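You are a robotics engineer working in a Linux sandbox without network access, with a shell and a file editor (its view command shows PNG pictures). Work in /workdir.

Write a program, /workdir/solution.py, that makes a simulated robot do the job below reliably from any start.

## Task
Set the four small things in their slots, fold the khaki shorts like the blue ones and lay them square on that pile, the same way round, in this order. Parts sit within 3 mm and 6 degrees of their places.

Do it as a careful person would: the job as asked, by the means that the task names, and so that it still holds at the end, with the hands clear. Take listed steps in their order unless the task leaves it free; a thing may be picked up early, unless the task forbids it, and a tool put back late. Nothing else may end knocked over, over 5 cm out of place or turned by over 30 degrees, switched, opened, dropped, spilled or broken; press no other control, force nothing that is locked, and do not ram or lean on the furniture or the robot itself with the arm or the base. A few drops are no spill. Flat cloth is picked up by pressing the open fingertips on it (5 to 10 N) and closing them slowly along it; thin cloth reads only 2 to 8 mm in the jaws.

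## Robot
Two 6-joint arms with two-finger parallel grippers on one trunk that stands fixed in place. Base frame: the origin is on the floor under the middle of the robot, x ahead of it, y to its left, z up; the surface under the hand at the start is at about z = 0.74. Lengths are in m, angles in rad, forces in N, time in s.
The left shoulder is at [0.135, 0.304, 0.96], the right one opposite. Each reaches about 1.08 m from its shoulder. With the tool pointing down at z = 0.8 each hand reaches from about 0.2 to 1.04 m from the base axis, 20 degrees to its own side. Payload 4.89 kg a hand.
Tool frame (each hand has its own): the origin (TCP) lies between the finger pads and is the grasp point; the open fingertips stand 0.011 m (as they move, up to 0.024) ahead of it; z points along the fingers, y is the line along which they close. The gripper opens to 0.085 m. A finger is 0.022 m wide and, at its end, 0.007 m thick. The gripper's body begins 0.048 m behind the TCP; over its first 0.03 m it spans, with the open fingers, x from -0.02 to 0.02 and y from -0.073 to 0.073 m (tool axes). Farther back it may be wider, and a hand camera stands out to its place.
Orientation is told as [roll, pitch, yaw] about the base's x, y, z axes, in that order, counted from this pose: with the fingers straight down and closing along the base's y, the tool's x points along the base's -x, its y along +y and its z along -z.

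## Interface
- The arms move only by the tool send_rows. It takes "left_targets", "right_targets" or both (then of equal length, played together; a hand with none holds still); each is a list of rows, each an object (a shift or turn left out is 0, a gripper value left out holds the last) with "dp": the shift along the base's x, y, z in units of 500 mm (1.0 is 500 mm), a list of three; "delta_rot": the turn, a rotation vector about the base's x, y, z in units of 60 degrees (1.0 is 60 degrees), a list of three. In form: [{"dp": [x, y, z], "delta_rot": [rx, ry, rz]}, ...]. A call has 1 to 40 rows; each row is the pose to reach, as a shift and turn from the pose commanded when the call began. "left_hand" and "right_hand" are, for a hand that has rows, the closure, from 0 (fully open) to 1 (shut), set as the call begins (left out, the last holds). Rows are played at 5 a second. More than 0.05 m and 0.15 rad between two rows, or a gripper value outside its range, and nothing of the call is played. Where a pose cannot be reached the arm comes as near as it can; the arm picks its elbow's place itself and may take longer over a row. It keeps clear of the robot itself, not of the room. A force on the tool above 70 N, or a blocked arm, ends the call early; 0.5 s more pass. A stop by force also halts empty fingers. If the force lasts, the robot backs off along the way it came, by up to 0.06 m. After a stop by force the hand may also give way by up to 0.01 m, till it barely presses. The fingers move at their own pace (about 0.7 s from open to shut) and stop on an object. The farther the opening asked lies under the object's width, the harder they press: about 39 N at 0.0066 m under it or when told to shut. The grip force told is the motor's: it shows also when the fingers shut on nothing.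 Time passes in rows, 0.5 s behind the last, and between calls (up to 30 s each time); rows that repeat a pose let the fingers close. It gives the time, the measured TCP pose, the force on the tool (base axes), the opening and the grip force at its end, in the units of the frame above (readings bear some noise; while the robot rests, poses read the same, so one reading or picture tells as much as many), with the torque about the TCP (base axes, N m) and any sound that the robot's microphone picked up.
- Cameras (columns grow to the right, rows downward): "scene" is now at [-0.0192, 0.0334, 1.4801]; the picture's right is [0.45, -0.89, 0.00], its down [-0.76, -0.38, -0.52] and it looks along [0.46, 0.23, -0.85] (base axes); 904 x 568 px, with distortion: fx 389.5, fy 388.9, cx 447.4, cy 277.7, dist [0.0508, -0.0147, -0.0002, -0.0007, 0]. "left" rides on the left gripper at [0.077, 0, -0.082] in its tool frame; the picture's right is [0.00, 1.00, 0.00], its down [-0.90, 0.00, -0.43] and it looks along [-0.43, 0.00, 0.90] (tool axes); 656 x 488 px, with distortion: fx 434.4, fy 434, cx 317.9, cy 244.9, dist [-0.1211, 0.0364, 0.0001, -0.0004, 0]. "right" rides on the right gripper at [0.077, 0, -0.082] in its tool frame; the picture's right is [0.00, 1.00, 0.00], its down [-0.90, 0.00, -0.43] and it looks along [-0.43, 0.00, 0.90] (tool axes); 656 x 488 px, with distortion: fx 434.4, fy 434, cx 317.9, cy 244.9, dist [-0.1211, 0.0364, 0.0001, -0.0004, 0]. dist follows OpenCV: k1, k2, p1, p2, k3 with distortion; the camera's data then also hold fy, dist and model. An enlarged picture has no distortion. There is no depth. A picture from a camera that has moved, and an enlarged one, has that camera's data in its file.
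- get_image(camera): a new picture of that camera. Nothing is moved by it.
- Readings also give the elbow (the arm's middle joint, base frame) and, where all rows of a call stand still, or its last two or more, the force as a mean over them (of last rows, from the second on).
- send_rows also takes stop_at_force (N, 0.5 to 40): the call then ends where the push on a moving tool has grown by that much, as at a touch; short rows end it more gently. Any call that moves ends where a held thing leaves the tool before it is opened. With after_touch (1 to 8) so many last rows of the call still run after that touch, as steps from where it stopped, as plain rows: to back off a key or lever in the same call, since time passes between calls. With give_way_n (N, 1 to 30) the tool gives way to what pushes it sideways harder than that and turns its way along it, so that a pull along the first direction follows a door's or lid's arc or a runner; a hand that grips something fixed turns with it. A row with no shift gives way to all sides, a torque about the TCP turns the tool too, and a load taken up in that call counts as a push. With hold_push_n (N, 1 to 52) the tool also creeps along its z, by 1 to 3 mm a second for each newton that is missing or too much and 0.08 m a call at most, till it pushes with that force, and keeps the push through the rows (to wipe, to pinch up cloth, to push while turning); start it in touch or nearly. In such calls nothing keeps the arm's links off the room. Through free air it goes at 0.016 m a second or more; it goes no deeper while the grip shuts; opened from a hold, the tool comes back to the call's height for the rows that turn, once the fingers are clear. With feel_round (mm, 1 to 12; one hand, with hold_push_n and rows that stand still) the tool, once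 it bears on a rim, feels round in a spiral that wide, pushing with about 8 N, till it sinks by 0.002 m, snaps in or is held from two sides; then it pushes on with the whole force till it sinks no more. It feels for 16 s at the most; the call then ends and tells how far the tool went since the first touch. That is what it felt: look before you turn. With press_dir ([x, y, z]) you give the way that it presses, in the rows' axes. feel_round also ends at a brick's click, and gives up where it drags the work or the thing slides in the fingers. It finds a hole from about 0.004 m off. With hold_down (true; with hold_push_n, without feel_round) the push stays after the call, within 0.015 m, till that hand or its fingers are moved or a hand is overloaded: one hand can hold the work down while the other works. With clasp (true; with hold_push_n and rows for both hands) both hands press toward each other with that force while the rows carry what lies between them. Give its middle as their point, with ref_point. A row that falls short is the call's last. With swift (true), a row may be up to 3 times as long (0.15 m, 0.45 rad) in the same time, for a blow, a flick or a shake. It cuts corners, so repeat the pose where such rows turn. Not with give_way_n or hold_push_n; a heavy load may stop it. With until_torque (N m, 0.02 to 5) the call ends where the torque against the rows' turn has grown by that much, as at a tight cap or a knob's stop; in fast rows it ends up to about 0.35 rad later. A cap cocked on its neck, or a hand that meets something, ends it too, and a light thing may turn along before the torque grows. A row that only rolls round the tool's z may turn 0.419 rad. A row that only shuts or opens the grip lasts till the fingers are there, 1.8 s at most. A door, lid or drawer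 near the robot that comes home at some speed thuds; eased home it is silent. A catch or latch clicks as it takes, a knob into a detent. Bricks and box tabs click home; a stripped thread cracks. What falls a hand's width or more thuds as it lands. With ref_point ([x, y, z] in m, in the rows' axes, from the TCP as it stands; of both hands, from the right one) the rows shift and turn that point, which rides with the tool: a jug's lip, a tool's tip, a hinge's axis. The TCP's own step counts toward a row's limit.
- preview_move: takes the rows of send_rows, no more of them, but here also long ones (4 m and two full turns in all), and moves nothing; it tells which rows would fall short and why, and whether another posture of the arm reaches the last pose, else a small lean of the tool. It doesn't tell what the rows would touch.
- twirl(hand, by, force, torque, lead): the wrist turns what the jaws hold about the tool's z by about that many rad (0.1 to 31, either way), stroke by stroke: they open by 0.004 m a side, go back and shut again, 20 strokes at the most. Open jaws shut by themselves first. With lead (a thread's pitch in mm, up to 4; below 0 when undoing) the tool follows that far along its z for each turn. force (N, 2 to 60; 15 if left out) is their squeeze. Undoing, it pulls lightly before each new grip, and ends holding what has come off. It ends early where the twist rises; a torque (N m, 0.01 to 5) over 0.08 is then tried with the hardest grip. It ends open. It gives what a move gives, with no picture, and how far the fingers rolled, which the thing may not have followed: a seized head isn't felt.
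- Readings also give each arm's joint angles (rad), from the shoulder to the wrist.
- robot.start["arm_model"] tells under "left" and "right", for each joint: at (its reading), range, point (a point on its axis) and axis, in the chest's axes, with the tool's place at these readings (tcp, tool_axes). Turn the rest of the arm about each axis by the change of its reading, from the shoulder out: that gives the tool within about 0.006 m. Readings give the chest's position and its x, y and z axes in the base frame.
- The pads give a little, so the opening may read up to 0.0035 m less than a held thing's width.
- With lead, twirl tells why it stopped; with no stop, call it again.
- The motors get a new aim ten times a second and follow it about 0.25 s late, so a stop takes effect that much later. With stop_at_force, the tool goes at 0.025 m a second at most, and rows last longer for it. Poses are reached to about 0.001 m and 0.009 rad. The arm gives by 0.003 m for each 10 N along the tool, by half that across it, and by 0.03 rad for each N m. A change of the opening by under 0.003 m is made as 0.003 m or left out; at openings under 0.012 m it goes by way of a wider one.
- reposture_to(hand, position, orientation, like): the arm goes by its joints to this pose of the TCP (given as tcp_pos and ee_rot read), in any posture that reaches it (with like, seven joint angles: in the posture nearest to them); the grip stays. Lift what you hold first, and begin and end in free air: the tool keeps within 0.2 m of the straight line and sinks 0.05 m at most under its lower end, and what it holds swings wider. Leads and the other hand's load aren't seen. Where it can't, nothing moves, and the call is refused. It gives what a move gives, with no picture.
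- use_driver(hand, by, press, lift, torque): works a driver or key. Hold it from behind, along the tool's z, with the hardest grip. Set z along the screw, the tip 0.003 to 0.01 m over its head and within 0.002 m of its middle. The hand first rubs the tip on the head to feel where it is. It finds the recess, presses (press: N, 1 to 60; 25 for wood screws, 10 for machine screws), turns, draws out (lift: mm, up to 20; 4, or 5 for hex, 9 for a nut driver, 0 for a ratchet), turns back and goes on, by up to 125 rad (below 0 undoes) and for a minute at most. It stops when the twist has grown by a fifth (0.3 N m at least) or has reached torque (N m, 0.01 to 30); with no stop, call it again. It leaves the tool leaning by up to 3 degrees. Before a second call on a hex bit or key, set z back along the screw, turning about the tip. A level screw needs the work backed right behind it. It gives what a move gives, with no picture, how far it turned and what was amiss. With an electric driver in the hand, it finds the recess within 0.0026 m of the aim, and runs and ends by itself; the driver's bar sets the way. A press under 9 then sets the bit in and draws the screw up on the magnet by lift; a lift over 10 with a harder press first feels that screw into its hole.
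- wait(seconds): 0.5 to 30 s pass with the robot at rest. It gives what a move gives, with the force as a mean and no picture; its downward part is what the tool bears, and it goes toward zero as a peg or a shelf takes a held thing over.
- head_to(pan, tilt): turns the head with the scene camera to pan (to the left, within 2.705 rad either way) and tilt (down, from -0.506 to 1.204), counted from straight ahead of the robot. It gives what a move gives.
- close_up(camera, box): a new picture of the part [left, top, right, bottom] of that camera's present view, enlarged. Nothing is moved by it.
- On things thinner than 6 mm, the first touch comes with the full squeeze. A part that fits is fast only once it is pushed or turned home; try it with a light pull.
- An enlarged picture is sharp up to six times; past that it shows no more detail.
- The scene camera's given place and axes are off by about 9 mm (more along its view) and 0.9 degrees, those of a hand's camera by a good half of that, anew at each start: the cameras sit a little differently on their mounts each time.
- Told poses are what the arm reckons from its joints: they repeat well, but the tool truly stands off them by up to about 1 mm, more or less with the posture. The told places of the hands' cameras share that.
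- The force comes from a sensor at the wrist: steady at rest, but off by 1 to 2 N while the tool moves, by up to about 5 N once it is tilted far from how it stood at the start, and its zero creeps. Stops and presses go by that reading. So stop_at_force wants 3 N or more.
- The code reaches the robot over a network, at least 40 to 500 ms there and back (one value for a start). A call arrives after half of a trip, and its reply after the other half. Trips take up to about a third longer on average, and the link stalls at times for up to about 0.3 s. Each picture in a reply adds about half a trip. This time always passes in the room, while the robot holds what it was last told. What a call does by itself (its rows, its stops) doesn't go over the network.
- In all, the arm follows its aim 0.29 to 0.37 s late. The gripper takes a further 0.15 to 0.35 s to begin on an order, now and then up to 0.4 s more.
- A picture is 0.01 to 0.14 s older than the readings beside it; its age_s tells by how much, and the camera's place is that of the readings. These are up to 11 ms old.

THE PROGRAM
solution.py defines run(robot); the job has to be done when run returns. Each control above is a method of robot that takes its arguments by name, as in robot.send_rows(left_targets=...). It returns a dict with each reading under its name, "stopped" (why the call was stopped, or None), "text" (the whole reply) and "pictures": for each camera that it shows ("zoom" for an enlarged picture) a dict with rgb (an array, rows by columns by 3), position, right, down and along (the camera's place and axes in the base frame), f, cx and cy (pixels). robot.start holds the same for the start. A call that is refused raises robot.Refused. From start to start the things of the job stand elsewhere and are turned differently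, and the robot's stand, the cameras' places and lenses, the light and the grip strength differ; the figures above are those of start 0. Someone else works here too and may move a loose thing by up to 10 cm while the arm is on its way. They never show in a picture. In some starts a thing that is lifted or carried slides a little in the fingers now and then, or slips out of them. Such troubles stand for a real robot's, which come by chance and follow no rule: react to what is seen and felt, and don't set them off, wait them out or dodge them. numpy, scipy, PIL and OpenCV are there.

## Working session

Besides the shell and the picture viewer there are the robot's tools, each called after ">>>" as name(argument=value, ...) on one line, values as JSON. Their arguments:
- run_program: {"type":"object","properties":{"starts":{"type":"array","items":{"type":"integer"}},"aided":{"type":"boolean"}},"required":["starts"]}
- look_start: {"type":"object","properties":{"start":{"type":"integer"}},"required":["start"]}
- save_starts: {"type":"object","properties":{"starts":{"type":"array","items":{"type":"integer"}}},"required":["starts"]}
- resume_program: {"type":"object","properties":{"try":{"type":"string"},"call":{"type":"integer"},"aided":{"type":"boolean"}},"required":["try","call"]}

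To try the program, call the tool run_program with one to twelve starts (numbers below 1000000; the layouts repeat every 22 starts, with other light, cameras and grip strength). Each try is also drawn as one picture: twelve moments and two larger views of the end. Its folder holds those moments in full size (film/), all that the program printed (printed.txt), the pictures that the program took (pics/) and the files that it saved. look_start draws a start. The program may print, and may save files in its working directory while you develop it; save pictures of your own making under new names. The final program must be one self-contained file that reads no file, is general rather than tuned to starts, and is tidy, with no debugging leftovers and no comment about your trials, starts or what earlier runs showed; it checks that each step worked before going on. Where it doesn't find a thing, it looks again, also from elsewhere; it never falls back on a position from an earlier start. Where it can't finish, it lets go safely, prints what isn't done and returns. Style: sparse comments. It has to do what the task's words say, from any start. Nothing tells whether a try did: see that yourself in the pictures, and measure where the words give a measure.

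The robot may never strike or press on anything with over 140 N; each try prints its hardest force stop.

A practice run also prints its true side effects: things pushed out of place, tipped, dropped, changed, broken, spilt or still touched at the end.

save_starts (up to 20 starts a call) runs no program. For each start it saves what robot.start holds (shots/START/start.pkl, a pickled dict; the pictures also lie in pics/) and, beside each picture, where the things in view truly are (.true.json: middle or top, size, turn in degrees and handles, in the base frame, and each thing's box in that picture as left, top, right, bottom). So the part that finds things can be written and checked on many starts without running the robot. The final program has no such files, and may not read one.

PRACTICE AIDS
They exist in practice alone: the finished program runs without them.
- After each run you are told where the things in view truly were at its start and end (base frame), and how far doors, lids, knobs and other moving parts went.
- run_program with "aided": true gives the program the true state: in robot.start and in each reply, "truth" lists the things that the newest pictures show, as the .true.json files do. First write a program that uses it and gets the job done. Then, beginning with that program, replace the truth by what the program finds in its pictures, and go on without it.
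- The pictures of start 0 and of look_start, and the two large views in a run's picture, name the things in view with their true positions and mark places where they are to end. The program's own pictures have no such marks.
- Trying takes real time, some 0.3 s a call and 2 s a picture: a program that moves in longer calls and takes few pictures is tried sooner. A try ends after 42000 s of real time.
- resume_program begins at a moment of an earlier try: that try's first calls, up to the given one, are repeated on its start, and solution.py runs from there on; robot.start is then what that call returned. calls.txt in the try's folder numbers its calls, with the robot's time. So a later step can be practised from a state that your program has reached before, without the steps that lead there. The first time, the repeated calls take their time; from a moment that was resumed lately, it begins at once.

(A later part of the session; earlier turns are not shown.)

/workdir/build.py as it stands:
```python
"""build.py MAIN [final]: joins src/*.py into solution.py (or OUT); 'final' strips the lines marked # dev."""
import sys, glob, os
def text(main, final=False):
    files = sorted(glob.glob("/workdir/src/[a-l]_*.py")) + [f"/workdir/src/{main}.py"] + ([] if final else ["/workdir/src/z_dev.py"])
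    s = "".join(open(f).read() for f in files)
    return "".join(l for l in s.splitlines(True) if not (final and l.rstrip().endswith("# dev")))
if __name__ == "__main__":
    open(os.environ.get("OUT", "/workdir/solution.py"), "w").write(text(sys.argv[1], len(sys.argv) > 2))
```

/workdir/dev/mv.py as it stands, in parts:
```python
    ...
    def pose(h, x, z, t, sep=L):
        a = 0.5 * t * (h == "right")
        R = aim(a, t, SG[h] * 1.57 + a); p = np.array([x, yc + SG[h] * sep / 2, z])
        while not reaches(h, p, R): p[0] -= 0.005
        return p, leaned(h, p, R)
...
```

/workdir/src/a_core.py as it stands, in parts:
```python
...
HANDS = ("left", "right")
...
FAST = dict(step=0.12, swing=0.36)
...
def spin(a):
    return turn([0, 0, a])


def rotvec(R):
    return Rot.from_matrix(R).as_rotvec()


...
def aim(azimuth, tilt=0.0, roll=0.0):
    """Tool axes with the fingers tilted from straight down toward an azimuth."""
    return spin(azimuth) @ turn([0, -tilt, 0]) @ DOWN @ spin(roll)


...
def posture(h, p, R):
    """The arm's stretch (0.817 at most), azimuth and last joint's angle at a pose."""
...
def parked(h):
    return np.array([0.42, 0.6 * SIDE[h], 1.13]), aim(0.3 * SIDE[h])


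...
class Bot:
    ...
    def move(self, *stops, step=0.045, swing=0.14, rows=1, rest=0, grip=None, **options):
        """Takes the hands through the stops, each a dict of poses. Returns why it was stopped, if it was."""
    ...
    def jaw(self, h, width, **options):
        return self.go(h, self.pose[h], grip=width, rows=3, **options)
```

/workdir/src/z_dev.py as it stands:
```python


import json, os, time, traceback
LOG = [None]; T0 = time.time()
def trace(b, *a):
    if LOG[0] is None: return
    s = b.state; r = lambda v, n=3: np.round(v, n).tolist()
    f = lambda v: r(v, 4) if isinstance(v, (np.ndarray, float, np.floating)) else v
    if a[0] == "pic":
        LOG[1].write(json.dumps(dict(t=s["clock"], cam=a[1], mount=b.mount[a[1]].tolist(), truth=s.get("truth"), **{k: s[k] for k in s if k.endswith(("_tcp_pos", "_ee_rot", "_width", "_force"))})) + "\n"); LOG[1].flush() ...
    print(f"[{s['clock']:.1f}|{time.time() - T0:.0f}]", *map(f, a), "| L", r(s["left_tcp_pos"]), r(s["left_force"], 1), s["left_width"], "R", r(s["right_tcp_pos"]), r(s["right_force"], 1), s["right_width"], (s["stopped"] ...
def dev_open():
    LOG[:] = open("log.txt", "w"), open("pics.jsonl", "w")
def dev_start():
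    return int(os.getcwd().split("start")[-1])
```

```bash
cd /workdir; grep -h lowered runs/012_start*/log.txt | cut -c1-150 | head -70
```

```text
[33.1|92] lowered [-0.0002, -0.0004, -0.0014] | L [0.498, 0.079, 0.789] [0.4, 0.3, 0.5] 0.056 R [0.42, -0.6, 1.13] [-0.4, -0.3, -0.3] 0.0851 stopped i
[54.6|157] lowered [0.0002, 0.0004, -0.0009] | L [0.498, -0.015, 0.793] [0.0, 0.8, -0.3] 0.0248 R [0.42, -0.6, 1.13] [0.4, 0.5, -0.1] 0.0851 stopped i
[78.2|226] lowered [-0.0002, 0.0, -0.0007] | L [0.441, -0.016, 0.794] [0.4, -0.3, 0.3] 0.0179 R [0.42, -0.6, 1.13] [-0.6, 0.0, 0.5] 0.0851 stopped in 
[32.1|99] lowered [0.0001, 0.0, -0.0009] | L [0.598, -0.016, 0.793] [-0.3, 0.0, -0.2] 0.0252 R [0.42, -0.6, 1.13] [-0.8, 0.0, 0.2] 0.0852 stopped in r
[53.6|170] lowered [-0.0004, -0.0005, -0.0008] | L [0.54, 0.084, 0.792] [0.9, -0.3, 0.4] 0.04 R [0.42, -0.6, 1.13] [0.4, -0.7, -0.5] 0.0852 stopped in
[74.7|235] lowered [0.0005, 0.0006, 0.0023] | L [0.598, 0.08, 0.793] [-0.1, 1.1, 0.4] 0.054 R [0.42, -0.6, 1.13] [0.1, -0.6, 0.4] 0.0852 stopped in ro
[118.7|355] lowered [0.0004, -0.0006, 0.0064] | L [0.541, -0.016, 0.801] [-0.5, 0.2, 0.6] 0.018 R [0.42, -0.6, 1.13] [0.1, -0.2, 0.4] 0.0852 stopped i
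[134.7|393] lowered [-0.0002, 0.0001, 0.0059] | L [0.541, -0.016, 0.8] [-0.9, 0.7, 0.3] 0.018 R [0.42, -0.6, 1.13] [0.4, -0.7, -0.4] 0.0852 stopped in
[29.0|94] lowered [-0.0002, 0.0004, -0.0008] | L [0.498, 0.086, 0.793] [-0.3, 0.4, -0.1] 0.0248 R [0.42, -0.6, 1.13] [-0.4, -0.1, -0.5] 0.0851 stopped
[69.5|219] lowered [0.0003, -0.0004, -0.0002] | L [0.323, 0.122, 0.787] [1.0, -0.2, 0.2] 0.0179 R [0.42, -0.6, 1.13] [-0.3, -0.1, -0.3] 0.0851 stopped
[85.0|266] lowered [-0.0003, -0.0001, -0.0008] | L [0.44, 0.085, 0.794] [-0.2, 0.4, -0.1] 0.0179 R [0.42, -0.6, 1.13] [-0.3, -0.4, -0.6] 0.0851 stoppe
[118.2|377] lowered [0.0002, -0.0002, 0.0012] | L [0.323, 0.13, 0.785] [0.1, -0.1, -0.9] 0.04 R [0.42, -0.6, 1.13] [-0.4, 0.0, -0.4] 0.0851 stopped in
[134.2|427] lowered [0.0004, 0.0007, -0.001] | L [0.441, 0.186, 0.792] [0.0, 0.2, -0.6] 0.04 R [0.42, -0.6, 1.13] [-0.1, 0.1, -0.6] 0.0851 stopped in 
[154.3|479] lowered [-0.0001, -0.0005, 0.0002] | L [0.322, 0.129, 0.782] [-0.4, -0.4, -0.5] 0.0557 R [0.42, -0.6, 1.13] [0.4, 0.0, -0.7] 0.0851 stoppe
[169.8|512] lowered [-0.0, 0.0002, -0.0011] | L [0.498, 0.18, 0.79] [-0.3, 0.5, 1.5] 0.0559 R [0.42, -0.6, 1.13] [-0.1, -0.1, -0.7] 0.0851 
[29.8|94] lowered [0.0001, 0.0, -0.0015] | L [0.899, 0.18, 0.789] [-0.4, -0.6, 1.2] 0.0556 R [0.42, -0.6, 1.13] [-0.1, 0.4, -0.4] 0.0851 
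[50.6|159] lowered [0.0002, 0.0, -0.0006] | L [0.842, 0.085, 0.789] [0.2, 0.1, 1.4] 0.0598 R [0.42, -0.6, 1.13] [0.3, -0.1, 0.1] 0.0851 stopped in row
[78.1|241] lowered [-0.0005, -0.0005, 0.0008] | L [0.723, 0.129, 0.786] [-0.6, -0.2, 1.1] 0.0252 R [0.42, -0.6, 1.13] [-0.1, -0.1, 0.1] 0.0851 stopped
[95.8|296] lowered [-0.0, 0.0001, -0.0007] | L [0.899, 0.085, 0.794] [-0.3, -0.5, 0.7] 0.0248 R [0.42, -0.6, 1.13] [0.0, 0.1, 0.2] 0.0851 stopped in r
[122.8|385] lowered [0.0008, 0.0002, 0.0015] | L [0.724, 0.13, 0.786] [-0.3, 0.2, 1.5] 0.0399 R [0.42, -0.6, 1.13] [0.2, -0.1, 0.0] 0.0851 stopped in 
[140.8|442] lowered [-0.0007, 0.0, -0.001] | L [0.841, 0.185, 0.792] [-0.6, 0.3, 1.4] 0.0399 R [0.42, -0.6, 1.13] [0.1, 0.3, 0.0] 0.0851 
[34.0|103] lowered [0.0009, -0.0005, -0.0011] | L [0.549, 0.128, 0.79] [0.0, -0.1, 1.8] 0.0553 R [0.42, -0.6, 1.13] [0.3, 0.1, 0.3] 0.0852 
[54.7|167] lowered [0.0003, -0.0002, -0.0011] | L [0.491, 0.034, 0.793] [0.3, -0.5, 0.6] 0.0179 R [0.421, -0.6, 1.13] [-0.2, 0.1, 0.2] 0.0852 stopped 
[78.1|245] lowered [0.0001, 0.0003, -0.0009] | L [0.491, 0.134, 0.792] [0.5, -0.9, 0.3] 0.04 R [0.421, -0.599, 1.13] [0.3, -0.1, 0.2] 0.0852 stopped i
[113.2|354] lowered [-0.0004, 0.0001, 0.0019] | L [0.372, 0.079, 0.787] [0.6, -0.5, 0.7] 0.0248 R [0.421, -0.599, 1.13] [0.3, 0.0, 0.5] 0.0852 stopped
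[130.9|408] lowered [-0.0, 0.0003, -0.0008] | L [0.548, 0.034, 0.793] [0.6, -1.0, 0.3] 0.0248 R [0.421, -0.599, 1.13] [0.3, 0.0, 0.0] 0.0852 stopped i
[27.2|79] lowered [0.0, 0.0004, -0.0009] | L [0.887, 0.035, 0.79] [-0.3, 0.2, 0.8] 0.0602 R [0.42, -0.6, 1.13] [-0.1, 0.6, 0.0] 0.0851 stopped in row 
[46.8|137] lowered [0.0003, -0.0002, 0.0058] | L [0.89, 0.134, 0.799] [-0.3, 0.0, 0.8] 0.04 R [0.42, -0.6, 1.13] [-0.7, -0.4, -0.8] 0.0851 stopped in 
[67.0|195] lowered [-0.0001, -0.0001, -0.0009] | L [0.942, 0.034, 0.789] [-0.5, -0.2, 1.2] 0.0701 R [0.42, -0.6, 1.13] [0.0, 0.5, -0.5] 0.0851 stopped
[86.4|251] lowered [-0.0, -0.0008, -0.0004] | L [0.944, 0.129, 0.792] [-0.4, 0.4, 0.7] 0.0557 R [0.42, -0.6, 1.13] [0.4, 0.2, 0.1] 0.0851 stopped in r
[27.8|87] lowered [0.0002, -0.0002, -0.0012] | L [0.442, 0.084, 0.793] [0.3, -0.3, 0.6] 0.018 R [0.421, -0.6, 1.131] [0.0, 0.3, -0.2] 0.0851 stopped i
[53.6|166] lowered [0.0003, 0.0002, -0.0008] | L [0.499, 0.179, 0.79] [0.4, -0.6, 0.5] 0.0552 R [0.421, -0.6, 1.131] [-0.3, 0.1, -0.3] 0.0851 stopped 
[74.5|228] lowered [-0.0003, -0.0001, 0.0062] | L [0.498, 0.084, 0.8] [1.2, -0.4, 0.2] 0.0249 R [0.421, -0.6, 1.131] [0.0, 0.3, -0.1] 0.0851 stopped i
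[94.2|293] lowered [-0.0001, 0.0, 0.0016] | L [0.323, 0.129, 0.786] [-0.2, -0.2, 0.7] 0.04 R [0.421, -0.6, 1.131] [0.0, 0.1, 0.1] 0.0851 stopped in ro
[110.4|352] lowered [-0.0001, 0.0003, -0.0013] | L [0.442, 0.184, 0.792] [0.2, -1.2, 0.3] 0.04 R [0.421, -0.6, 1.131] [-0.2, -0.3, -0.2] 0.0851 stoppe
[36.6|99] lowered [0.0002, -0.0003, -0.0008] | L [0.89, 0.134, 0.792] [0.2, 0.9, 1.8] 0.04 R [0.42, -0.6, 1.13] [0.3, 0.5, 0.0] 0.0851 
[62.6|172] lowered [0.0002, -0.0003, -0.0004] | L [0.887, 0.034, 0.791] [1.3, -0.3, -0.1] 0.0599 R [0.42, -0.6, 1.13] [0.2, 0.1, -0.4] 0.0851 stopped 
[88.0|245] lowered [-0.0002, 0.0008, -0.0014] | L [0.944, 0.13, 0.791] [-0.2, -0.2, -0.5] 0.0556 R [0.42, -0.6, 1.13] [0.4, 0.3, -0.3] 0.0851 
[114.9|322] lowered [0.0, 0.0004, 0.0012] | L [0.772, 0.066, 0.777] [1.0, 0.2, -0.8] 0.07 R [0.42, -0.6, 1.13] [0.0, 0.5, -0.1] 0.0851 stopped in row 
[135.9|376] lowered [-0.0001, 0.0003, -0.0011] | L [0.942, 0.035, 0.788] [0.8, -0.2, -0.7] 0.07 R [0.42, -0.6, 1.13] [-0.2, 0.6, 0.0] 0.0851 stopped i
[32.5|93] lowered [-0.0002, 0.0001, -0.0008] | L [0.848, 0.13, 0.79] [-0.1, 0.5, 2.8] 0.0561 R [0.42, -0.6, 1.13] [0.7, 0.1, 0.1] 0.0852 
[56.3|170] lowered [0.0002, 0.0002, -0.0013] | L [0.792, 0.135, 0.792] [-0.6, -0.5, 2.1] 0.0399 R [0.42, -0.6, 1.13] [0.1, -0.3, 0.2] 0.0852 
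[81.5|240] lowered [0.0002, -0.0, 0.0028] | L [0.685, 0.087, 0.779] [-0.3, -0.4, 1.0] 0.0699 R [0.42, -0.6, 1.13] [0.2, -0.4, 0.0] 0.0852 stopped in r
[100.2|294] lowered [-0.0, -0.0001, -0.0007] | L [0.848, 0.035, 0.794] [0.6, 1.0, 1.9] 0.0252 R [0.42, -0.6, 1.13] [0.6, 0.3, -0.2] 0.0852 
[124.8|359] lowered [-0.0003, -0.0, -0.0007] | L [0.791, 0.035, 0.789] [0.0, 0.5, 0.1] 0.06 R [0.42, -0.6, 1.13] [0.2, -0.7, 0.3] 0.0852 stopped in ro
[29.6|91] lowered [-0.0004, 0.0004, -0.0006] | L [0.598, 0.13, 0.79] [0.2, 0.0, 0.6] 0.0555 R [0.42, -0.599, 1.13] [-1.0, 0.4, -0.1] 0.0853 stopped in
[49.7|150] lowered [0.0003, -0.0005, -0.0007] | L [0.541, 0.034, 0.794] [0.1, 0.4, 1.0] 0.018 R [0.42, -0.599, 1.131] [-0.8, 0.0, 0.4] 0.0853 stopped 
[80.2|241] lowered [-0.0, 0.0002, -0.0014] | L [0.598, 0.034, 0.793] [-0.3, 0.4, 2.4] 0.0248 R [0.42, -0.599, 1.131] [-1.0, 0.4, -0.3] 0.0853 
[102.0|317] lowered [-0.0005, 0.0003, -0.0012] | L [0.436, 0.071, 0.778] [1.4, 0.8, 0.5] 0.04 R [0.42, -0.599, 1.131] [0.0, -0.1, -0.3] 0.0853 stopped
[120.9|382] lowered [0.0004, 0.0001, -0.001] | L [0.541, 0.134, 0.792] [-0.7, -0.4, 1.2] 0.04 R [0.42, -0.599, 1.131] [-0.2, -0.3, -0.5] 0.0853 stoppe
[35.9|107] lowered [-0.0, -0.0002, -0.0005] | L [0.598, 0.084, 0.794] [0.1, -0.7, 0.5] 0.0248 R [0.42, -0.6, 1.13] [0.1, 0.0, 0.0] 0.0851 stopped in r
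[59.7|175] lowered [0.001, -0.0, -0.0009] | L [0.542, 0.084, 0.789] [-0.1, -0.5, 0.8] 0.0599 R [0.42, -0.6, 1.13] [1.1, 0.9, 0.4] 0.0851 stopped in ro
[83.5|254] lowered [-0.0, 0.0003, -0.0008] | L [0.541, 0.185, 0.792] [0.3, 0.1, 0.0] 0.04 R [0.42, -0.6, 1.13] [1.1, 1.0, -0.4] 0.0851 stopped in row 
[107.3|329] lowered [-0.0004, -0.0006, -0.0005] | L [0.422, 0.129, 0.781] [0.5, -0.4, 1.5] 0.0548 R [0.42, -0.6, 1.13] [-0.1, 0.4, -0.7] 0.0851 stoppe
[126.8|389] lowered [-0.0001, 0.0004, -0.001] | L [0.598, 0.18, 0.79] [0.1, 0.4, 0.8] 0.0548 R [0.42, -0.6, 1.13] [0.4, 0.1, -1.0] 0.0851 stopped in r
[30.4|86] lowered [-0.0, -0.0002, -0.0006] | L [0.548, 0.13, 0.79] [0.3, 0.1, 1.0] 0.056 R [0.42, -0.6, 1.13] [-0.3, -0.4, -0.7] 0.0853 stopped in row
[50.2|142] lowered [0.0002, 0.0003, -0.0015] | L [0.548, 0.035, 0.793] [0.2, 0.1, 0.8] 0.0248 R [0.42, -0.6, 1.13] [0.4, -0.3, 0.4] 0.0853 
[76.9|221] lowered [0.0002, 0.0001, -0.0014] | L [0.492, 0.035, 0.793] [0.7, -0.3, 1.0] 0.018 R [0.42, -0.6, 1.13] [0.3, 0.3, 0.0] 0.0853 stopped in r
[106.3|315] lowered [0.0, 0.0002, -0.0003] | L [0.386, 0.072, 0.778] [2.9, -1.4, 0.2] 0.04 R [0.42, -0.6, 1.13] [0.0, 0.1, 0.3] 0.0853 stopped in row 
[122.7|366] lowered [0.0002, -0.0002, -0.0011] | L [0.491, 0.135, 0.792] [0.0, -0.6, 0.5] 0.04 R [0.42, -0.6, 1.13] [-0.3, 0.1, 0.1] 0.0853 stopped in
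```

```bash
cd /workdir; cut -c1-260 runs/012_start26/log.txt | grep -v spot | grep -B4 -A6 ASTRAY; echo; cut -c1-200 runs/012_start22/log.txt | grep -v spot | tail -22 | head -12; echo;  cut -c1-200 runs/012_start24/log.txt | grep -v spot | sed -n 18,45p
```

```text
[182.7|465] gripped 0.04 | L [0.273, -0.121, 0.843] [1.3, 2.3, -0.5] 0.0344 R [0.42, -0.6, 1.13] [-0.8, 0.5, -0.3] 0.0851 
[189.5|479] fit magnet [0.326, 0.0295, 0.7709] 73.7575 61.3409 4.6345 | L [0.319, 0.043, 0.865] [0.8, 0.3, -0.6] 0.0851 R [0.42, -0.6, 1.13] [-1.0, 0.3, 0.2] 0.0851 
[195.8|494] fit magnet [0.2794, -0.0952, 0.7581] -13.0744 34.2202 0.9258 | L [0.269, -0.086, 0.866] [0.2, -0.7, -0.9] 0.0851 R [0.42, -0.6, 1.13] [-1.1, 0.4, 0.2] 0.0851 
[195.8|494] plan magnet [0.2771, -0.1074, 0.7765] [0.3229, 0.0291, 0.7842] 0.04 [0.1074, 0.552, -0.8269] [0.0, -0.0, -1.0] | L [0.269, -0.086, 0.866] [0.2, -0.7, -0.9] 0.0851 R [0.42, -0.6, 1.13] [-1.
[198.3|498] ASTRAY left [0.2747, -0.1195, 0.7946] 0.0423 | L [0.274, -0.122, 0.843] [1.2, 1.9, -0.3] 0.0563 R [0.42, -0.6, 1.13] [-1.0, 0.4, 0.2] 0.0851 
[201.4|506] gripped 0.04 | L [0.274, -0.122, 0.843] [1.0, 1.7, -0.5] 0.0344 R [0.42, -0.6, 1.13] [-1.1, 0.4, 0.0] 0.0851 
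[208.9|525] fit magnet [0.3257, 0.0304, 0.771] 95.3197 61.0473 4.6256 | L [0.312, 0.039, 0.865] [1.2, -0.3, -0.5] 0.0851 R [0.42, -0.6, 1.13] [-0.8, 0.4, 0.2] 0.0851 
[215.1|538] fit magnet [0.2787, -0.0966, 0.7616] -12.8828 49.2772 1.4589 | L [0.285, -0.086, 0.866] [0.3, 0.3, -0.1] 0.0851 R [0.42, -0.6, 1.13] [0.2, -0.2, -0.7] 0.0851 
[215.1|538] plan magnet [0.2749, -0.113, 0.7761] [0.3229, 0.0291, 0.7842] 0.04 [0.169, 0.7388, -0.6524] [0.0, 0.0, -1.0] | L [0.285, -0.086, 0.866] [0.3, 0.3, -0.1] 0.0851 R [0.42, -0.6, 1.13] [0.2, -
[217.3|541] ASTRAY left [0.2712, -0.1292, 0.7904] 0.3104 | L [0.275, -0.118, 0.846] [1.0, 1.5, -0.6] 0.0563 R [0.42, -0.6, 1.13] [-0.1, 0.2, -0.5] 0.0851 
[220.4|547] gripped 0.04 | L [0.275, -0.118, 0.846] [0.9, 1.4, -0.3] 0.0344 R [0.42, -0.6, 1.13] [-0.2, -0.2, -0.8] 0.0851 
[227.1|564] fit magnet [0.3248, 0.0265, 0.7705] -146.0065 59.58 4.6407 | L [0.326, 0.044, 0.865] [0.3, 0.1, 0.2] 0.0851 R [0.42, -0.6, 1.13] [-0.9, -0.3, -0.3] 0.0851 

[67.4|211] carried | L [0.323, 0.122, 0.8] [0.2, -0.5, -0.9] 0.0179 R [0.42, -0.6, 1.13] [-0.2, -0.1, -0.4] 0.0851 
[69.5|219] lowered [0.0003, -0.0004, -0.0002] | L [0.323, 0.122, 0.787] [1.0, -0.2, 0.2] 0.0179 R [0.42, -0.6, 1.13] [-0.3, -0.1, -0.3] 0.0851 stopped in row 6 (left hand): the force on the tool chang
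[75.8|237] fit chalk [0.3224, 0.1301, 0.7609] 90.2527 2.1168 0.7179 | L [0.311, 0.139, 0.864] [-0.1, 0.5, -0.6] 0.0851 R [0.42, -0.6, 1.13] [-0.2, -0.2, -0.4] 0.0851 
[75.8|237] plan chalk [0.3224, 0.1301, 0.7855] [0.4408, 0.0851, 0.7945] 0.018 [0.0, 0.0, -1.0] [0.0, 0.0, -1.0] | L [0.311, 0.139, 0.864] [-0.1, 0.5, -0.6] 0.0851 R [0.42, -0.6, 1.13] [-0.2, -0.2, -0.
[80.9|250] gripped 0.018 | L [0.322, 0.13, 0.786] [-0.3, 0.5, 2.7] 0.0179 R [0.42, -0.6, 1.13] [-0.6, 0.1, -0.4] 0.0851 
[82.8|258] carried | L [0.441, 0.085, 0.806] [-1.0, 0.0, -0.5] 0.0179 R [0.42, -0.6, 1.13] [-0.4, -0.3, -0.2] 0.0851 
[85.0|266] lowered [-0.0003, -0.0001, -0.0008] | L [0.44, 0.085, 0.794] [-0.2, 0.4, -0.1] 0.0179 R [0.42, -0.6, 1.13] [-0.3, -0.4, -0.6] 0.0851 stopped in row 6 (left hand): the force on the tool chan
[91.6|285] fit chalk [0.4396, 0.0847, 0.7668] 90.272 1.7166 0.7903 | L [0.44, 0.1, 0.873] [-0.9, 0.2, -0.3] 0.0851 R [0.42, -0.6, 1.13] [-0.2, -0.1, -0.8] 0.0851 
[91.6|285] plan chalk | L [0.44, 0.1, 0.873] [-0.9, 0.2, -0.3] 0.0851 R [0.42, -0.6, 1.13] [-0.2, -0.1, -0.8] 0.0851 
[94.9|296] fit chalk [0.4397, 0.0847, 0.7659] 90.2555 0.5702 0.7935 | L [0.439, 0.1, 0.87] [-0.4, -0.1, -0.6] 0.0851 R [0.42, -0.6, 1.13] [0.0, 0.1, -0.8] 0.0851 
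[94.9|296] plan chalk | L [0.439, 0.1, 0.87] [-0.4, -0.1, -0.6] 0.0851 R [0.42, -0.6, 1.13] [0.0, 0.1, -0.8] 0.0851 
[98.3|307] fit chalk [0.4399, 0.0848, 0.7663] 90.5901 1.5733 0.8036 | L [0.432, 0.098, 0.868] [-0.3, 0.3, -0.8] 0.0851 R [0.42, -0.6, 1.13] [-0.3, 0.2, -0.4] 0.0851 
[98.3|307] plan chalk | L [0.432, 0.098, 0.868] [-0.3, 0.3, -0.8] 0.0851 R [0.42, -0.6, 1.13] [-0.3, 0.2, -0.4] 0.0851 
[101.5|319] fit chalk [0.44, 0.0847, 0.7664] 90.276 1.0093 0.7833 | L [0.432, 0.098, 0.869] [0.1, 0.5, -0.3] 0.0851 R [0.42, -0.6, 1.13] [-0.1, 0.3, -0.6] 0.0851 
[101.5|319] plan chalk | L [0.432, 0.098, 0.869] [0.1, 0.5, -0.3] 0.0851 R [0.42, -0.6, 1.13] [-0.1, 0.3, -0.6] 0.0851 
[105.0|330] fit chalk [0.4397, 0.0847, 0.7667] 90.1781 2.1155 0.6459 | L [0.427, 0.092, 0.869] [0.0, 0.0, -0.8] 0.0851 R [0.42, -0.6, 1.13] [-0.3, 0.2, -0.6] 0.0851 
[105.0|330] plan chalk | L [0.427, 0.092, 0.869] [0.0, 0.0, -0.8] 0.0851 R [0.42, -0.6, 1.13] [-0.3, 0.2, -0.6] 0.0851 
[107.8|340] fit magnet [0.3574, 0.0074, 0.7582] 101.5529 23.9342 0.5394 | L [0.354, 0.036, 0.866] [-0.4, 0.2, -0.8] 0.0851 R [0.42, -0.6, 1.13] [-0.5, -0.2, -0.7] 0.0851 
[107.8|340] plan magnet [0.3578, -0.0016, 0.7785] [0.3226, 0.1299, 0.7842] 0.04 [-0.019, 0.4052, -0.914] [0.0, 0.0, -1.0] | L [0.354, 0.036, 0.866] [-0.4, 0.2, -0.8] 0.0851 R [0.42, -0.6, 1.13] [-0.5,
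[114.1|357] gripped 0.04 | L [0.358, -0.001, 0.778] [-0.2, -1.3, -1.2] 0.04 R [0.42, -0.6, 1.13] [-0.1, -0.3, -0.7] 0.0851 
[116.2|367] carried | L [0.322, 0.13, 0.796] [-0.1, 0.3, -1.3] 0.04 R [0.42, -0.6, 1.13] [-0.7, 0.3, -0.3] 0.0851 
[118.2|377] lowered [0.0002, -0.0002, 0.0012] | L [0.323, 0.13, 0.785] [0.1, -0.1, -0.9] 0.04 R [0.42, -0.6, 1.13] [-0.4, 0.0, -0.4] 0.0851 stopped in row 6 (left hand): the force on the tool changed 
[124.2|395] fit magnet [0.323, 0.1298, 0.7622] 89.6905 1.0856 0.7311 | L [0.317, 0.144, 0.865] [-0.7, 0.3, -0.3] 0.0851 R [0.42, -0.6, 1.13] [-0.2, -0.1, -0.5] 0.0851 
[124.2|395] plan magnet [0.323, 0.1298, 0.7842] [0.4407, 0.1851, 0.7932] 0.04 [0.0, 0.0, -1.0] [0.0, 0.0, -1.0] | L [0.317, 0.144, 0.865] [-0.7, 0.3, -0.3] 0.0851 R [0.42, -0.6, 1.13] [-0.2, -0.1, -0.
[130.0|411] gripped 0.04 | L [0.323, 0.13, 0.784] [0.3, 0.5, -0.2] 0.04 R [0.42, -0.6, 1.13] [0.2, 0.1, -0.1] 0.0851 
[131.9|419] carried | L [0.441, 0.186, 0.805] [-0.1, -0.2, -1.0] 0.04 R [0.42, -0.6, 1.13] [-0.1, 0.4, -0.6] 0.0851 
[134.2|427] lowered [0.0004, 0.0007, -0.001] | L [0.441, 0.186, 0.792] [0.0, 0.2, -0.6] 0.04 R [0.42, -0.6, 1.13] [-0.1, 0.1, -0.6] 0.0851 stopped in row 6 (left hand): the force on the tool changed b
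[140.7|445] fit magnet [0.441, 0.1856, 0.769] 90.3512 3.2895 1.1155 | L [0.426, 0.19, 0.873] [-0.1, -0.2, -0.7] 0.0851 R [0.42, -0.6, 1.13] [-0.1, 0.2, -0.6] 0.0851 
```

```bash
cd /workdir; cut -c1-260 runs/012_start26/log.txt | grep -B3 -A3 ASTRAY | cut -c1-250; cat > src/m_prev.py <<'EOF'


def run(robot):
    dev_open()
    b = Bot(robot)
    b.move({h: parked(h) for h in HANDS}, **FAST)
    def prev(h, *poses):
        p0, R0 = b.pose[h]; t = b.state["clock"]
        r = robot.preview_move(**{h + "_targets": [{"dp": ((p - p0) / 0.5).tolist(), "delta_rot": (rotvec(R @ R0.T) / (np.pi / 3)).tolist()} for p, R in poses]})
        print({k: v for k, v in r.items() if k != "pictures"}, file=LOG[0], flush=True)
    prev("left", (np.array([0.279, -0.095, 0.9]), aim(-1.2)), (np.array([0.279, -0.095, 0.785]), aim(-1.2)))
    prev("left", (np.array([0.279, -0.095, 0.9]), aim(-1.2)), (np.array([0.277, -0.107, 0.777]), aim(1.38, 0.59, 2.6)))
    prev("left", (np.array([1.3, 0.3, 0.9]), aim(0)))
    for p in ([0.279, -0.095, 0.785], [0.25, 0.17, 0.785], [0.3, 0.0, 0.785]):
        for az in np.arange(0, 6.28, 0.785):
            row = []
            for tilt in (0.15, 0.3, 0.45, 0.6):
                R = aim(az, tilt); R = R @ spin(posture("left", np.array(p), R)[2])
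                p0, R0 = b.pose["left"]
                r = robot.preview_move(left_targets=[{"dp": ((q - p0) / 0.5).tolist(), "delta_rot": (rotvec(Q @ R0.T) / (np.pi / 3)).tolist()} for q, Q in ((np.array(p) + [0.1, 0, 0.1], aim(-1.0)), (np.array(p), R))])
                row.append(r["text"][:150].replace("\n", " "))
            print(p, round(az, 2), row, file=LOG[0], flush=True)
    trace(b, "end"); b.jaw("left", 0.085); trace(b, "end")
EOF
python3 build.py m_prev
```

```text
(no output)
```

>>> run_program(starts=[22])

```text
start 22: the program ran to its end; ended at 19 s after 101 calls; force stops 0; side effects: none; picture: runs/013_start22/film.png
truly, at the start (base frame, m): sorting magnet middle [0.279, -0.094, 0.757], turned -13.0 degrees; yellow chalk middle [0.361, 0.138, 0.761], turned 65.0 degrees; insulating tape middle [0.283, -0.015, 0.761], turned -90.0 degrees; rubbing stone middle [0.353, -0.047, 0.762], turned 94.0 degrees; khaki work shorts middle [0.359, 0.504, 0.775], its own corners (two of the hem, then the upper outer ends) [[0.407, 0.49, 0.741], [0.4, 0.611, 0.741], [0.291, 0.62, 0.744], [0.267, 0.472, 0.743]], the middle of its top edge [0.338, 0.576, 0.741], 17% lying open; slotted caddy middle [0.473, 0.03, 0.759], turned -90.0 degrees; small board middle [0.395, 0.03, 0.746], turned -90.0 degrees
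truly, at the end (base frame, m): sorting magnet middle [0.279, -0.094, 0.757], turned -13.0 degrees; yellow chalk middle [0.361, 0.138, 0.761], turned 65.0 degrees; insulating tape middle [0.283, -0.015, 0.761], turned -90.0 degrees; rubbing stone middle [0.353, -0.047, 0.762], turned 94.0 degrees; khaki work shorts middle [0.359, 0.504, 0.775], its own corners (two of the hem, then the upper outer ends) [[0.407, 0.49, 0.741], [0.4, 0.611, 0.741], [0.291, 0.62, 0.744], [0.267, 0.472, 0.743]], the middle of its top edge [0.338, 0.576, 0.741], 17% lying open
```

```bash
cd /workdir; head -3 runs/013_start22/log.txt | cut -c1-900; sed -n '4,30p' runs/013_start22/log.txt | sed 's/Nothing was moved//g' | cut -c1-420
```

```text
{'stopped': None, 'text': 'every row is in reach', 'every row is in reach': ''}
{'stopped': None, 'text': 'left hand would fall short: row 2 (row 2: the arm would meet the other arm; short by 0.011 m and 0.052 rad; no clear posture reaches the last pose from here; it does with the tool turned by [-0.105, 0.209, 0.122] rad about the base axes)', 'left hand would fall short': 'row 2 (row 2: the arm would meet the other arm; short by 0.011 m and 0.052 rad; no clear posture reaches the last pose from here; it does with the tool turned by [-0.105, 0.209, 0.122] rad about the base axes)'}
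{'stopped': None, 'text': 'left hand would fall short: row 1 (row 1: joint 3 at its end (1 is at the shoulder); short by 0.391 m and 0.122 rad; no clear posture reaches the last pose from here)', 'left hand would fall short': 'row 1 (row 1: joint 3 at its end (1 is at the shoulder); short by 0.391 m and 0.122 rad; no clear posture reaches the last pose from here)'}
[0.279, -0.095, 0.785] 0.0 ['every row is in reach', 'every row is in reach', 'every row is in reach', 'every row is in reach']
[0.279, -0.095, 0.785] 0.78 ['every row is in reach', 'every row is in reach', 'every row is in reach', 'left hand would fall short: row 2 (row 2: the arm would meet the other arm; short by 0.014 m and 0.07 rad; no clear posture reaches the last pose from']
[0.279, -0.095, 0.785] 1.57 ['every row is in reach', 'every row is in reach', 'every row is in reach', 'every row is in reach']
[0.279, -0.095, 0.785] 2.36 ['every row is in reach', 'every row is in reach', 'every row is in reach', 'every row is in reach']
[0.279, -0.095, 0.785] 3.14 ['every row is in reach', 'every row is in reach', 'every row is in reach', 'every row is in reach']
[0.279, -0.095, 0.785] 3.92 ['every row is in reach', 'every row is in reach', 'every row is in reach', 'every row is in reach']
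[0.279, -0.095, 0.785] 4.71 ['every row is in reach', 'every row is in reach', 'every row is in reach', 'every row is in reach']
[0.279, -0.095, 0.785] 5.5 ['every row is in reach', 'every row is in reach', 'every row is in reach', 'every row is in reach']
[0.25, 0.17, 0.785] 0.0 ['every row is in reach', 'every row is in reach', "left hand would fall short: row 2 (row 2: the arm would meet the robot's body; short by 0.027 m and 0.105 rad; no clear posture reaches the last pose ", "left hand would fall short: row 2 (row 2: the arm would meet the robot's body; short by 0.043 m and 0.209 rad; no clear posture reaches the last pose "]
[0.25, 0.17, 0.785] 0.78 ['every row is in reach', 'every row is in reach', 'every row is in reach', 'every row is in reach']
[0.25, 0.17, 0.785] 1.57 ['every row is in reach', 'every row is in reach', 'every row is in reach', 'every row is in reach']
[0.25, 0.17, 0.785] 2.36 ['every row is in reach', 'every row is in reach', 'every row is in reach', 'every row is in reach']
[0.25, 0.17, 0.785] 3.14 ['every row is in reach', 'every row is in reach', 'every row is in reach', 'every row is in reach']
[0.25, 0.17, 0.785] 3.92 ['every row is in reach', 'every row is in reach', 'every row is in reach', 'every row is in reach']
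[0.25, 0.17, 0.785] 4.71 ['every row is in reach', "left hand would fall short: row 2 (row 2: the arm would meet the robot's body; short by 0.01 m and 0.052 rad; no clear posture reaches the last pose f", "left hand would fall short: row 2 (row 2: the arm would meet the robot's body; short by 0.024 m and 0.192 rad; no clear posture reaches the last pose ", "left hand would fall short: row 2 (row 2: the arm would meet
[0.25, 0.17, 0.785] 5.5 ['every row is in reach', "left hand would fall short: row 2 (row 2: the arm would meet the robot's body; short by 0.028 m and 0.14 rad; no clear posture reaches the last pose f", "left hand would fall short: row 2 (row 2: the arm would meet the robot's body; short by 0.048 m and 0.279 rad; no clear posture reaches the last pose ", "left hand would fall short: row 2 (row 2: the arm would meet 
[0.3, 0.0, 0.785] 0.0 ['every row is in reach', 'every row is in reach', 'every row is in reach', 'every row is in reach']
[0.3, 0.0, 0.785] 0.78 ['every row is in reach', 'every row is in reach', 'every row is in reach', 'every row is in reach']
[0.3, 0.0, 0.785] 1.57 ['every row is in reach', 'every row is in reach', 'every row is in reach', 'every row is in reach']
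[0.3, 0.0, 0.785] 2.36 ['every row is in reach', 'every row is in reach', 'every row is in reach', 'every row is in reach']
[0.3, 0.0, 0.785] 3.14 ['every row is in reach', 'every row is in reach', 'every row is in reach', 'every row is in reach']
[0.3, 0.0, 0.785] 3.92 ['every row is in reach', 'every row is in reach', 'every row is in reach', 'every row is in reach']
[0.3, 0.0, 0.785] 4.71 ['every row is in reach', 'every row is in reach', 'every row is in reach', 'every row is in reach']
[0.3, 0.0, 0.785] 5.5 ['every row is in reach', 'every row is in reach', 'every row is in reach', 'every row is in reach']
[2.1|80] end | L [0.42, 0.599, 1.13] [-0.6, -0.3, 0.1] 0.0851 R [0.419, -0.6, 1.13] [0.2, 0.4, 0.1] 0.0851 
[19.0|85] end | L [0.42, 0.6, 1.13] [-0.3, 0.1, -0.2] 0.0851 R [0.419, -0.6, 1.13] [-0.2, 0.3, 0.1] 0.0851 
```

```bash
cd /workdir; grep -l ASTRAY runs/012_start*/log.txt; for s in 30 37 38 39 40 42; do cut -c1-250 runs/012_start$s/log.txt | grep -B3 -A3 ASTRAY; done; cut -c1-220 runs/012_start23/log.txt | grep -v spot | sed -n 14,44p
```

```text
runs/012_start22/log.txt
runs/012_start37/log.txt
[108.6|300] gripped 0.07 | L [0.66, 0.145, 0.769] [0.6, -0.3, -0.5] 0.07 R [0.42, -0.6, 1.13] [0.2, 0.2, -0.3] 0.0851 
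[111.9|311] carried | L [0.772, 0.066, 0.788] [0.7, 0.8, -2.0] 0.07 R [0.42, -0.6, 1.13] [0.1, 0.4, -0.2] 0.0851 
[114.9|322] lowered [0.0, 0.0004, 0.0012] | L [0.772, 0.066, 0.777] [1.0, 0.2, -0.8] 0.07 R [0.42, -0.6, 1.13] [0.0, 0.5, -0.1] 0.0851 stopped in row 6 (left hand): the force on the tool changed by as much as was asked; the c
[120.6|337] ASTRAY left [0.7671, 0.0772, 0.8687] 1.9018 | L [0.769, 0.062, 0.828] [0.8, 0.0, -1.8] 0.0851 R [0.42, -0.6, 1.13] [-0.2, 0.5, 0.0] 0.0851 
[123.1|345] fit stone [0.7714, 0.0821, 0.7628] -179.6696 2.0514 0.8996 | L [0.761, 0.09, 0.867] [0.4, -0.3, -1.3] 0.0851 R [0.421, -0.6, 1.13] [0.4, 0.2, -0.2] 0.0851 
[123.1|345] plan stone [0.7713, 0.0872, 0.7805] [0.9418, 0.0347, 0.7895] 0.07 [0.0017, -0.2955, -0.9553] [0.2955, 0.0004, -0.9553] | L [0.761, 0.09, 0.867] [0.4, -0.3, -1.3] 0.0851 R [0.421, -0.6, 1.13] [0.4, 0.2, -0.2] 0.0851 
[129.7|359] gripped 0.07 | L [0.772, 0.088, 0.78] [-1.0, -0.6, 0.0] 0.07 R [0.42, -0.6, 1.13] [-0.2, 0.2, -0.2] 0.0851 
[60.2|189] fit magnet [0.5408, 0.0836, 0.7682] -89.9801 0.9828 0.933 | L [0.532, 0.096, 0.874] [-0.2, -0.3, -0.6] 0.0852 R [0.42, -0.6, 1.13] [0.3, 0.0, 0.3] 0.0852 
[64.2|200] fit tape [0.3863, -0.0669, 0.7617] 103.363 0.238 0.3292 | L [0.382, -0.053, 0.866] [-0.1, -0.1, 0.1] 0.0852 R [0.42, -0.6, 1.13] [0.1, -1.1, -0.3] 0.0852 
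[64.2|200] plan tape [0.3863, -0.0669, 0.7817] [0.5978, 0.0793, 0.7907] 0.056 [0.0, 0.0, -1.0] [0.0, 0.0, -1.0] | L [0.382, -0.053, 0.866] [-0.1, -0.1, 0.1] 0.0852 R [0.42, -0.6, 1.13] [0.1, -1.1, -0.3] 0.0852 
[69.9|216] gripped 0.056 | L [0.387, -0.066, 0.782] [-0.4, 0.2, 0.3] 0.0544 R [0.42, -0.6, 1.13] [0.2, -0.4, 0.4] 0.0852 
[72.5|225] carried | L [0.598, 0.08, 0.803] [0.1, 0.2, -0.3] 0.054 R [0.42, -0.6, 1.13] [0.1, -0.7, 0.5] 0.0852 
[74.7|235] lowered [0.0005, 0.0006, 0.0023] | L [0.598, 0.08, 0.793] [-0.1, 1.1, 0.4] 0.054 R [0.42, -0.6, 1.13] [0.1, -0.6, 0.4] 0.0852 stopped in row 6 (left hand): the force on the tool changed by as much as was asked
[81.5|257] fit tape [0.5981, 0.0788, 0.769] 135.8838 0.3687 0.2504 | L [0.588, 0.091, 0.873] [-0.1, 0.3, 0.0] 0.0852 R [0.42, -0.6, 1.13] [0.1, -0.8, 0.5] 0.0852 
[85.2|268] fit chalk [0.512, 0.1595, 0.7499] -175.3327 4.246 0.6384 | L [0.484, 0.163, 0.866] [-0.2, -0.7, 0.5] 0.0852 R [0.419, -0.6, 1.13] [-0.2, -1.1, 0.2] 0.0852 
[85.2|268] plan chalk [0.512, 0.1595, 0.769] [0.5409, -0.0157, 0.79] 0.06 [0.0, 0.0, -1.0] [0.0, 0.0, -1.0] | L [0.484, 0.163, 0.866] [-0.2, -0.7, 0.5] 0.0852 R [0.419, -0.6, 1.13] [-0.2, -1.1, 0.2] 0.0852 
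[90.8|281] gripped 0.06 | L [0.511, 0.159, 0.769] [-0.2, 0.3, 0.5] 0.0544 R [0.42, -0.6, 1.13] [0.4, -0.7, 0.5] 0.0852 
[97.4|299] fit chalk [0.5409, -0.0162, 0.7507] -74.6832 89.5641 1.8817 | L [0.533, -0.003, 0.873] [0.2, 0.0, 0.3] 0.0852 R [0.42, -0.6, 1.13] [0.3, -0.6, 0.2] 0.0852 
[97.4|299] plan chalk | L [0.533, -0.003, 0.873] [0.2, 0.0, 0.3] 0.0852 R [0.42, -0.6, 1.13] [0.3, -0.6, 0.2] 0.0852 
[101.4|310] fit chalk [0.5376, -0.0161, 0.7544] -117.7468 46.5055 3.2685 | L [0.528, -0.009, 0.853] [0.0, -0.4, -0.4] 0.0852 R [0.42, -0.6, 1.13] [0.0, -0.7, 0.2] 0.0852 
[107.0|326] fit chalk [0.5583, 0.2463, 0.7496] -171.6799 4.242 0.6153 | L [0.518, 0.236, 0.866] [0.8, -0.1, -0.5] 0.0852 R [0.42, -0.6, 1.13] [0.3, -0.6, 0.1] 0.0852 
[107.0|326] plan chalk [0.5583, 0.2463, 0.7735] [0.5409, -0.0157, 0.7945] 0.018 [0.0, 0.0, -1.0] [0.0, 0.0, -1.0] | L [0.518, 0.236, 0.866] [0.8, -0.1, -0.5] 0.0852 R [0.42, -0.6, 1.13] [0.3, -0.6, 0.1] 0.0852 
[113.8|341] gripped 0.018 | L [0.558, 0.246, 0.774] [-0.1, -0.2, -0.4] 0.018 R [0.42, -0.6, 1.13] [0.0, -0.2, -0.2] 0.0852 
[116.8|349] carried | L [0.541, -0.016, 0.807] [0.6, 0.3, 0.2] 0.018 R [0.419, -0.6, 1.13] [0.3, -0.4, 0.2] 0.0852 
[118.7|355] lowered [0.0004, -0.0006, 0.0064] | L [0.541, -0.016, 0.801] [-0.5, 0.2, 0.6] 0.018 R [0.42, -0.6, 1.13] [0.1, -0.2, 0.4] 0.0852 stopped in row 5 (left hand): the force on the tool changed by as much as was a
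[125.2|369] fit chalk [0.541, -0.0168, 0.7714] 90.3073 6.4758 0.7865 | L [0.54, -0.0, 0.873] [-0.6, -0.7, 0.1] 0.0852 R [0.42, -0.6, 1.13] [0.6, -0.1, 0.2] 0.0852 
[125.2|369] plan chalk [0.541, -0.0168, 0.8005] [0.5409, -0.0157, 0.7945] 0.018 [0.0, 0.0, -1.0] [0.0, 0.0, -1.0] | L [0.54, -0.0, 0.873] [-0.6, -0.7, 0.1] 0.0852 R [0.42, -0.6, 1.13] [0.6, -0.1, 0.2] 0.0852 
[131.2|383] gripped 0.018 | L [0.54, -0.017, 0.801] [-0.4, 0.0, 0.2] 0.018 R [0.42, -0.6, 1.13] [0.4, -0.3, -0.5] 0.0852 
[132.8|388] carried | L [0.54, -0.016, 0.806] [-0.4, 0.9, -0.6] 0.018 R [0.419, -0.6, 1.13] [0.0, -0.6, -0.3] 0.0852 
[134.7|393] lowered [-0.0002, 0.0001, 0.0059] | L [0.541, -0.016, 0.8] [-0.9, 0.7, 0.3] 0.018 R [0.42, -0.6, 1.13] [0.4, -0.7, -0.4] 0.0852 stopped in row 5 (left hand): the force on the tool changed by as much as was as
[142.1|409] fit chalk [0.54, -0.0168, 0.7667] 89.988 2.3952 0.8625 | L [0.54, -0.0, 0.873] [-0.2, 0.2, 0.4] 0.0848 R [0.42, -0.6, 1.13] [0.0, -0.4, -0.2] 0.0852 
[142.1|409] plan chalk | L [0.54, -0.0, 0.873] [-0.2, 0.2, 0.4] 0.0848 R [0.42, -0.6, 1.13] [0.0, -0.4, -0.2] 0.0852 
[146.1|417] fit chalk [0.54, -0.0167, 0.7669] 90.0136 0.647 0.7391 | L [0.532, -0.004, 0.869] [0.4, -0.2, -0.1] 0.0848 R [0.42, -0.6, 1.13] [-0.1, -0.2, -0.3] 0.0852 
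[146.1|417] plan chalk | L [0.532, -0.004, 0.869] [0.4, -0.2, -0.1] 0.0848 R [0.42, -0.6, 1.13] [-0.1, -0.2, -0.3] 0.0852 
[150.0|425] fit chalk [0.54, -0.0164, 0.7674] 89.5907 0.9906 0.6968 | L [0.532, -0.004, 0.87] [-0.2, 0.0, 0.0] 0.0848 R [0.42, -0.6, 1.13] [-0.1, -0.5, -0.3] 0.0852 
[150.0|425] done [] | L [0.532, -0.004, 0.87] [-0.2, 0.0, 0.0] 0.0848 R [0.42, -0.6, 1.13] [-0.1, -0.5, -0.3] 0.0852 
```

```bash
cd /workdir; grep -n "" runs/012_start37/calls.txt | awk -F'[ :]' '{print}' | grep -E "11[4-9]\.|12[0-3]\." | cut -c1-400
```

```text
72:72 114.9 s send_rows
73:73 117.2 s send_rows
74:74 118.6 s send_rows
75:75 120.6 s send_rows
76:76 121.0 s get_image
77:77 123.1 s send_rows
78:78 123.5 s get_image
```

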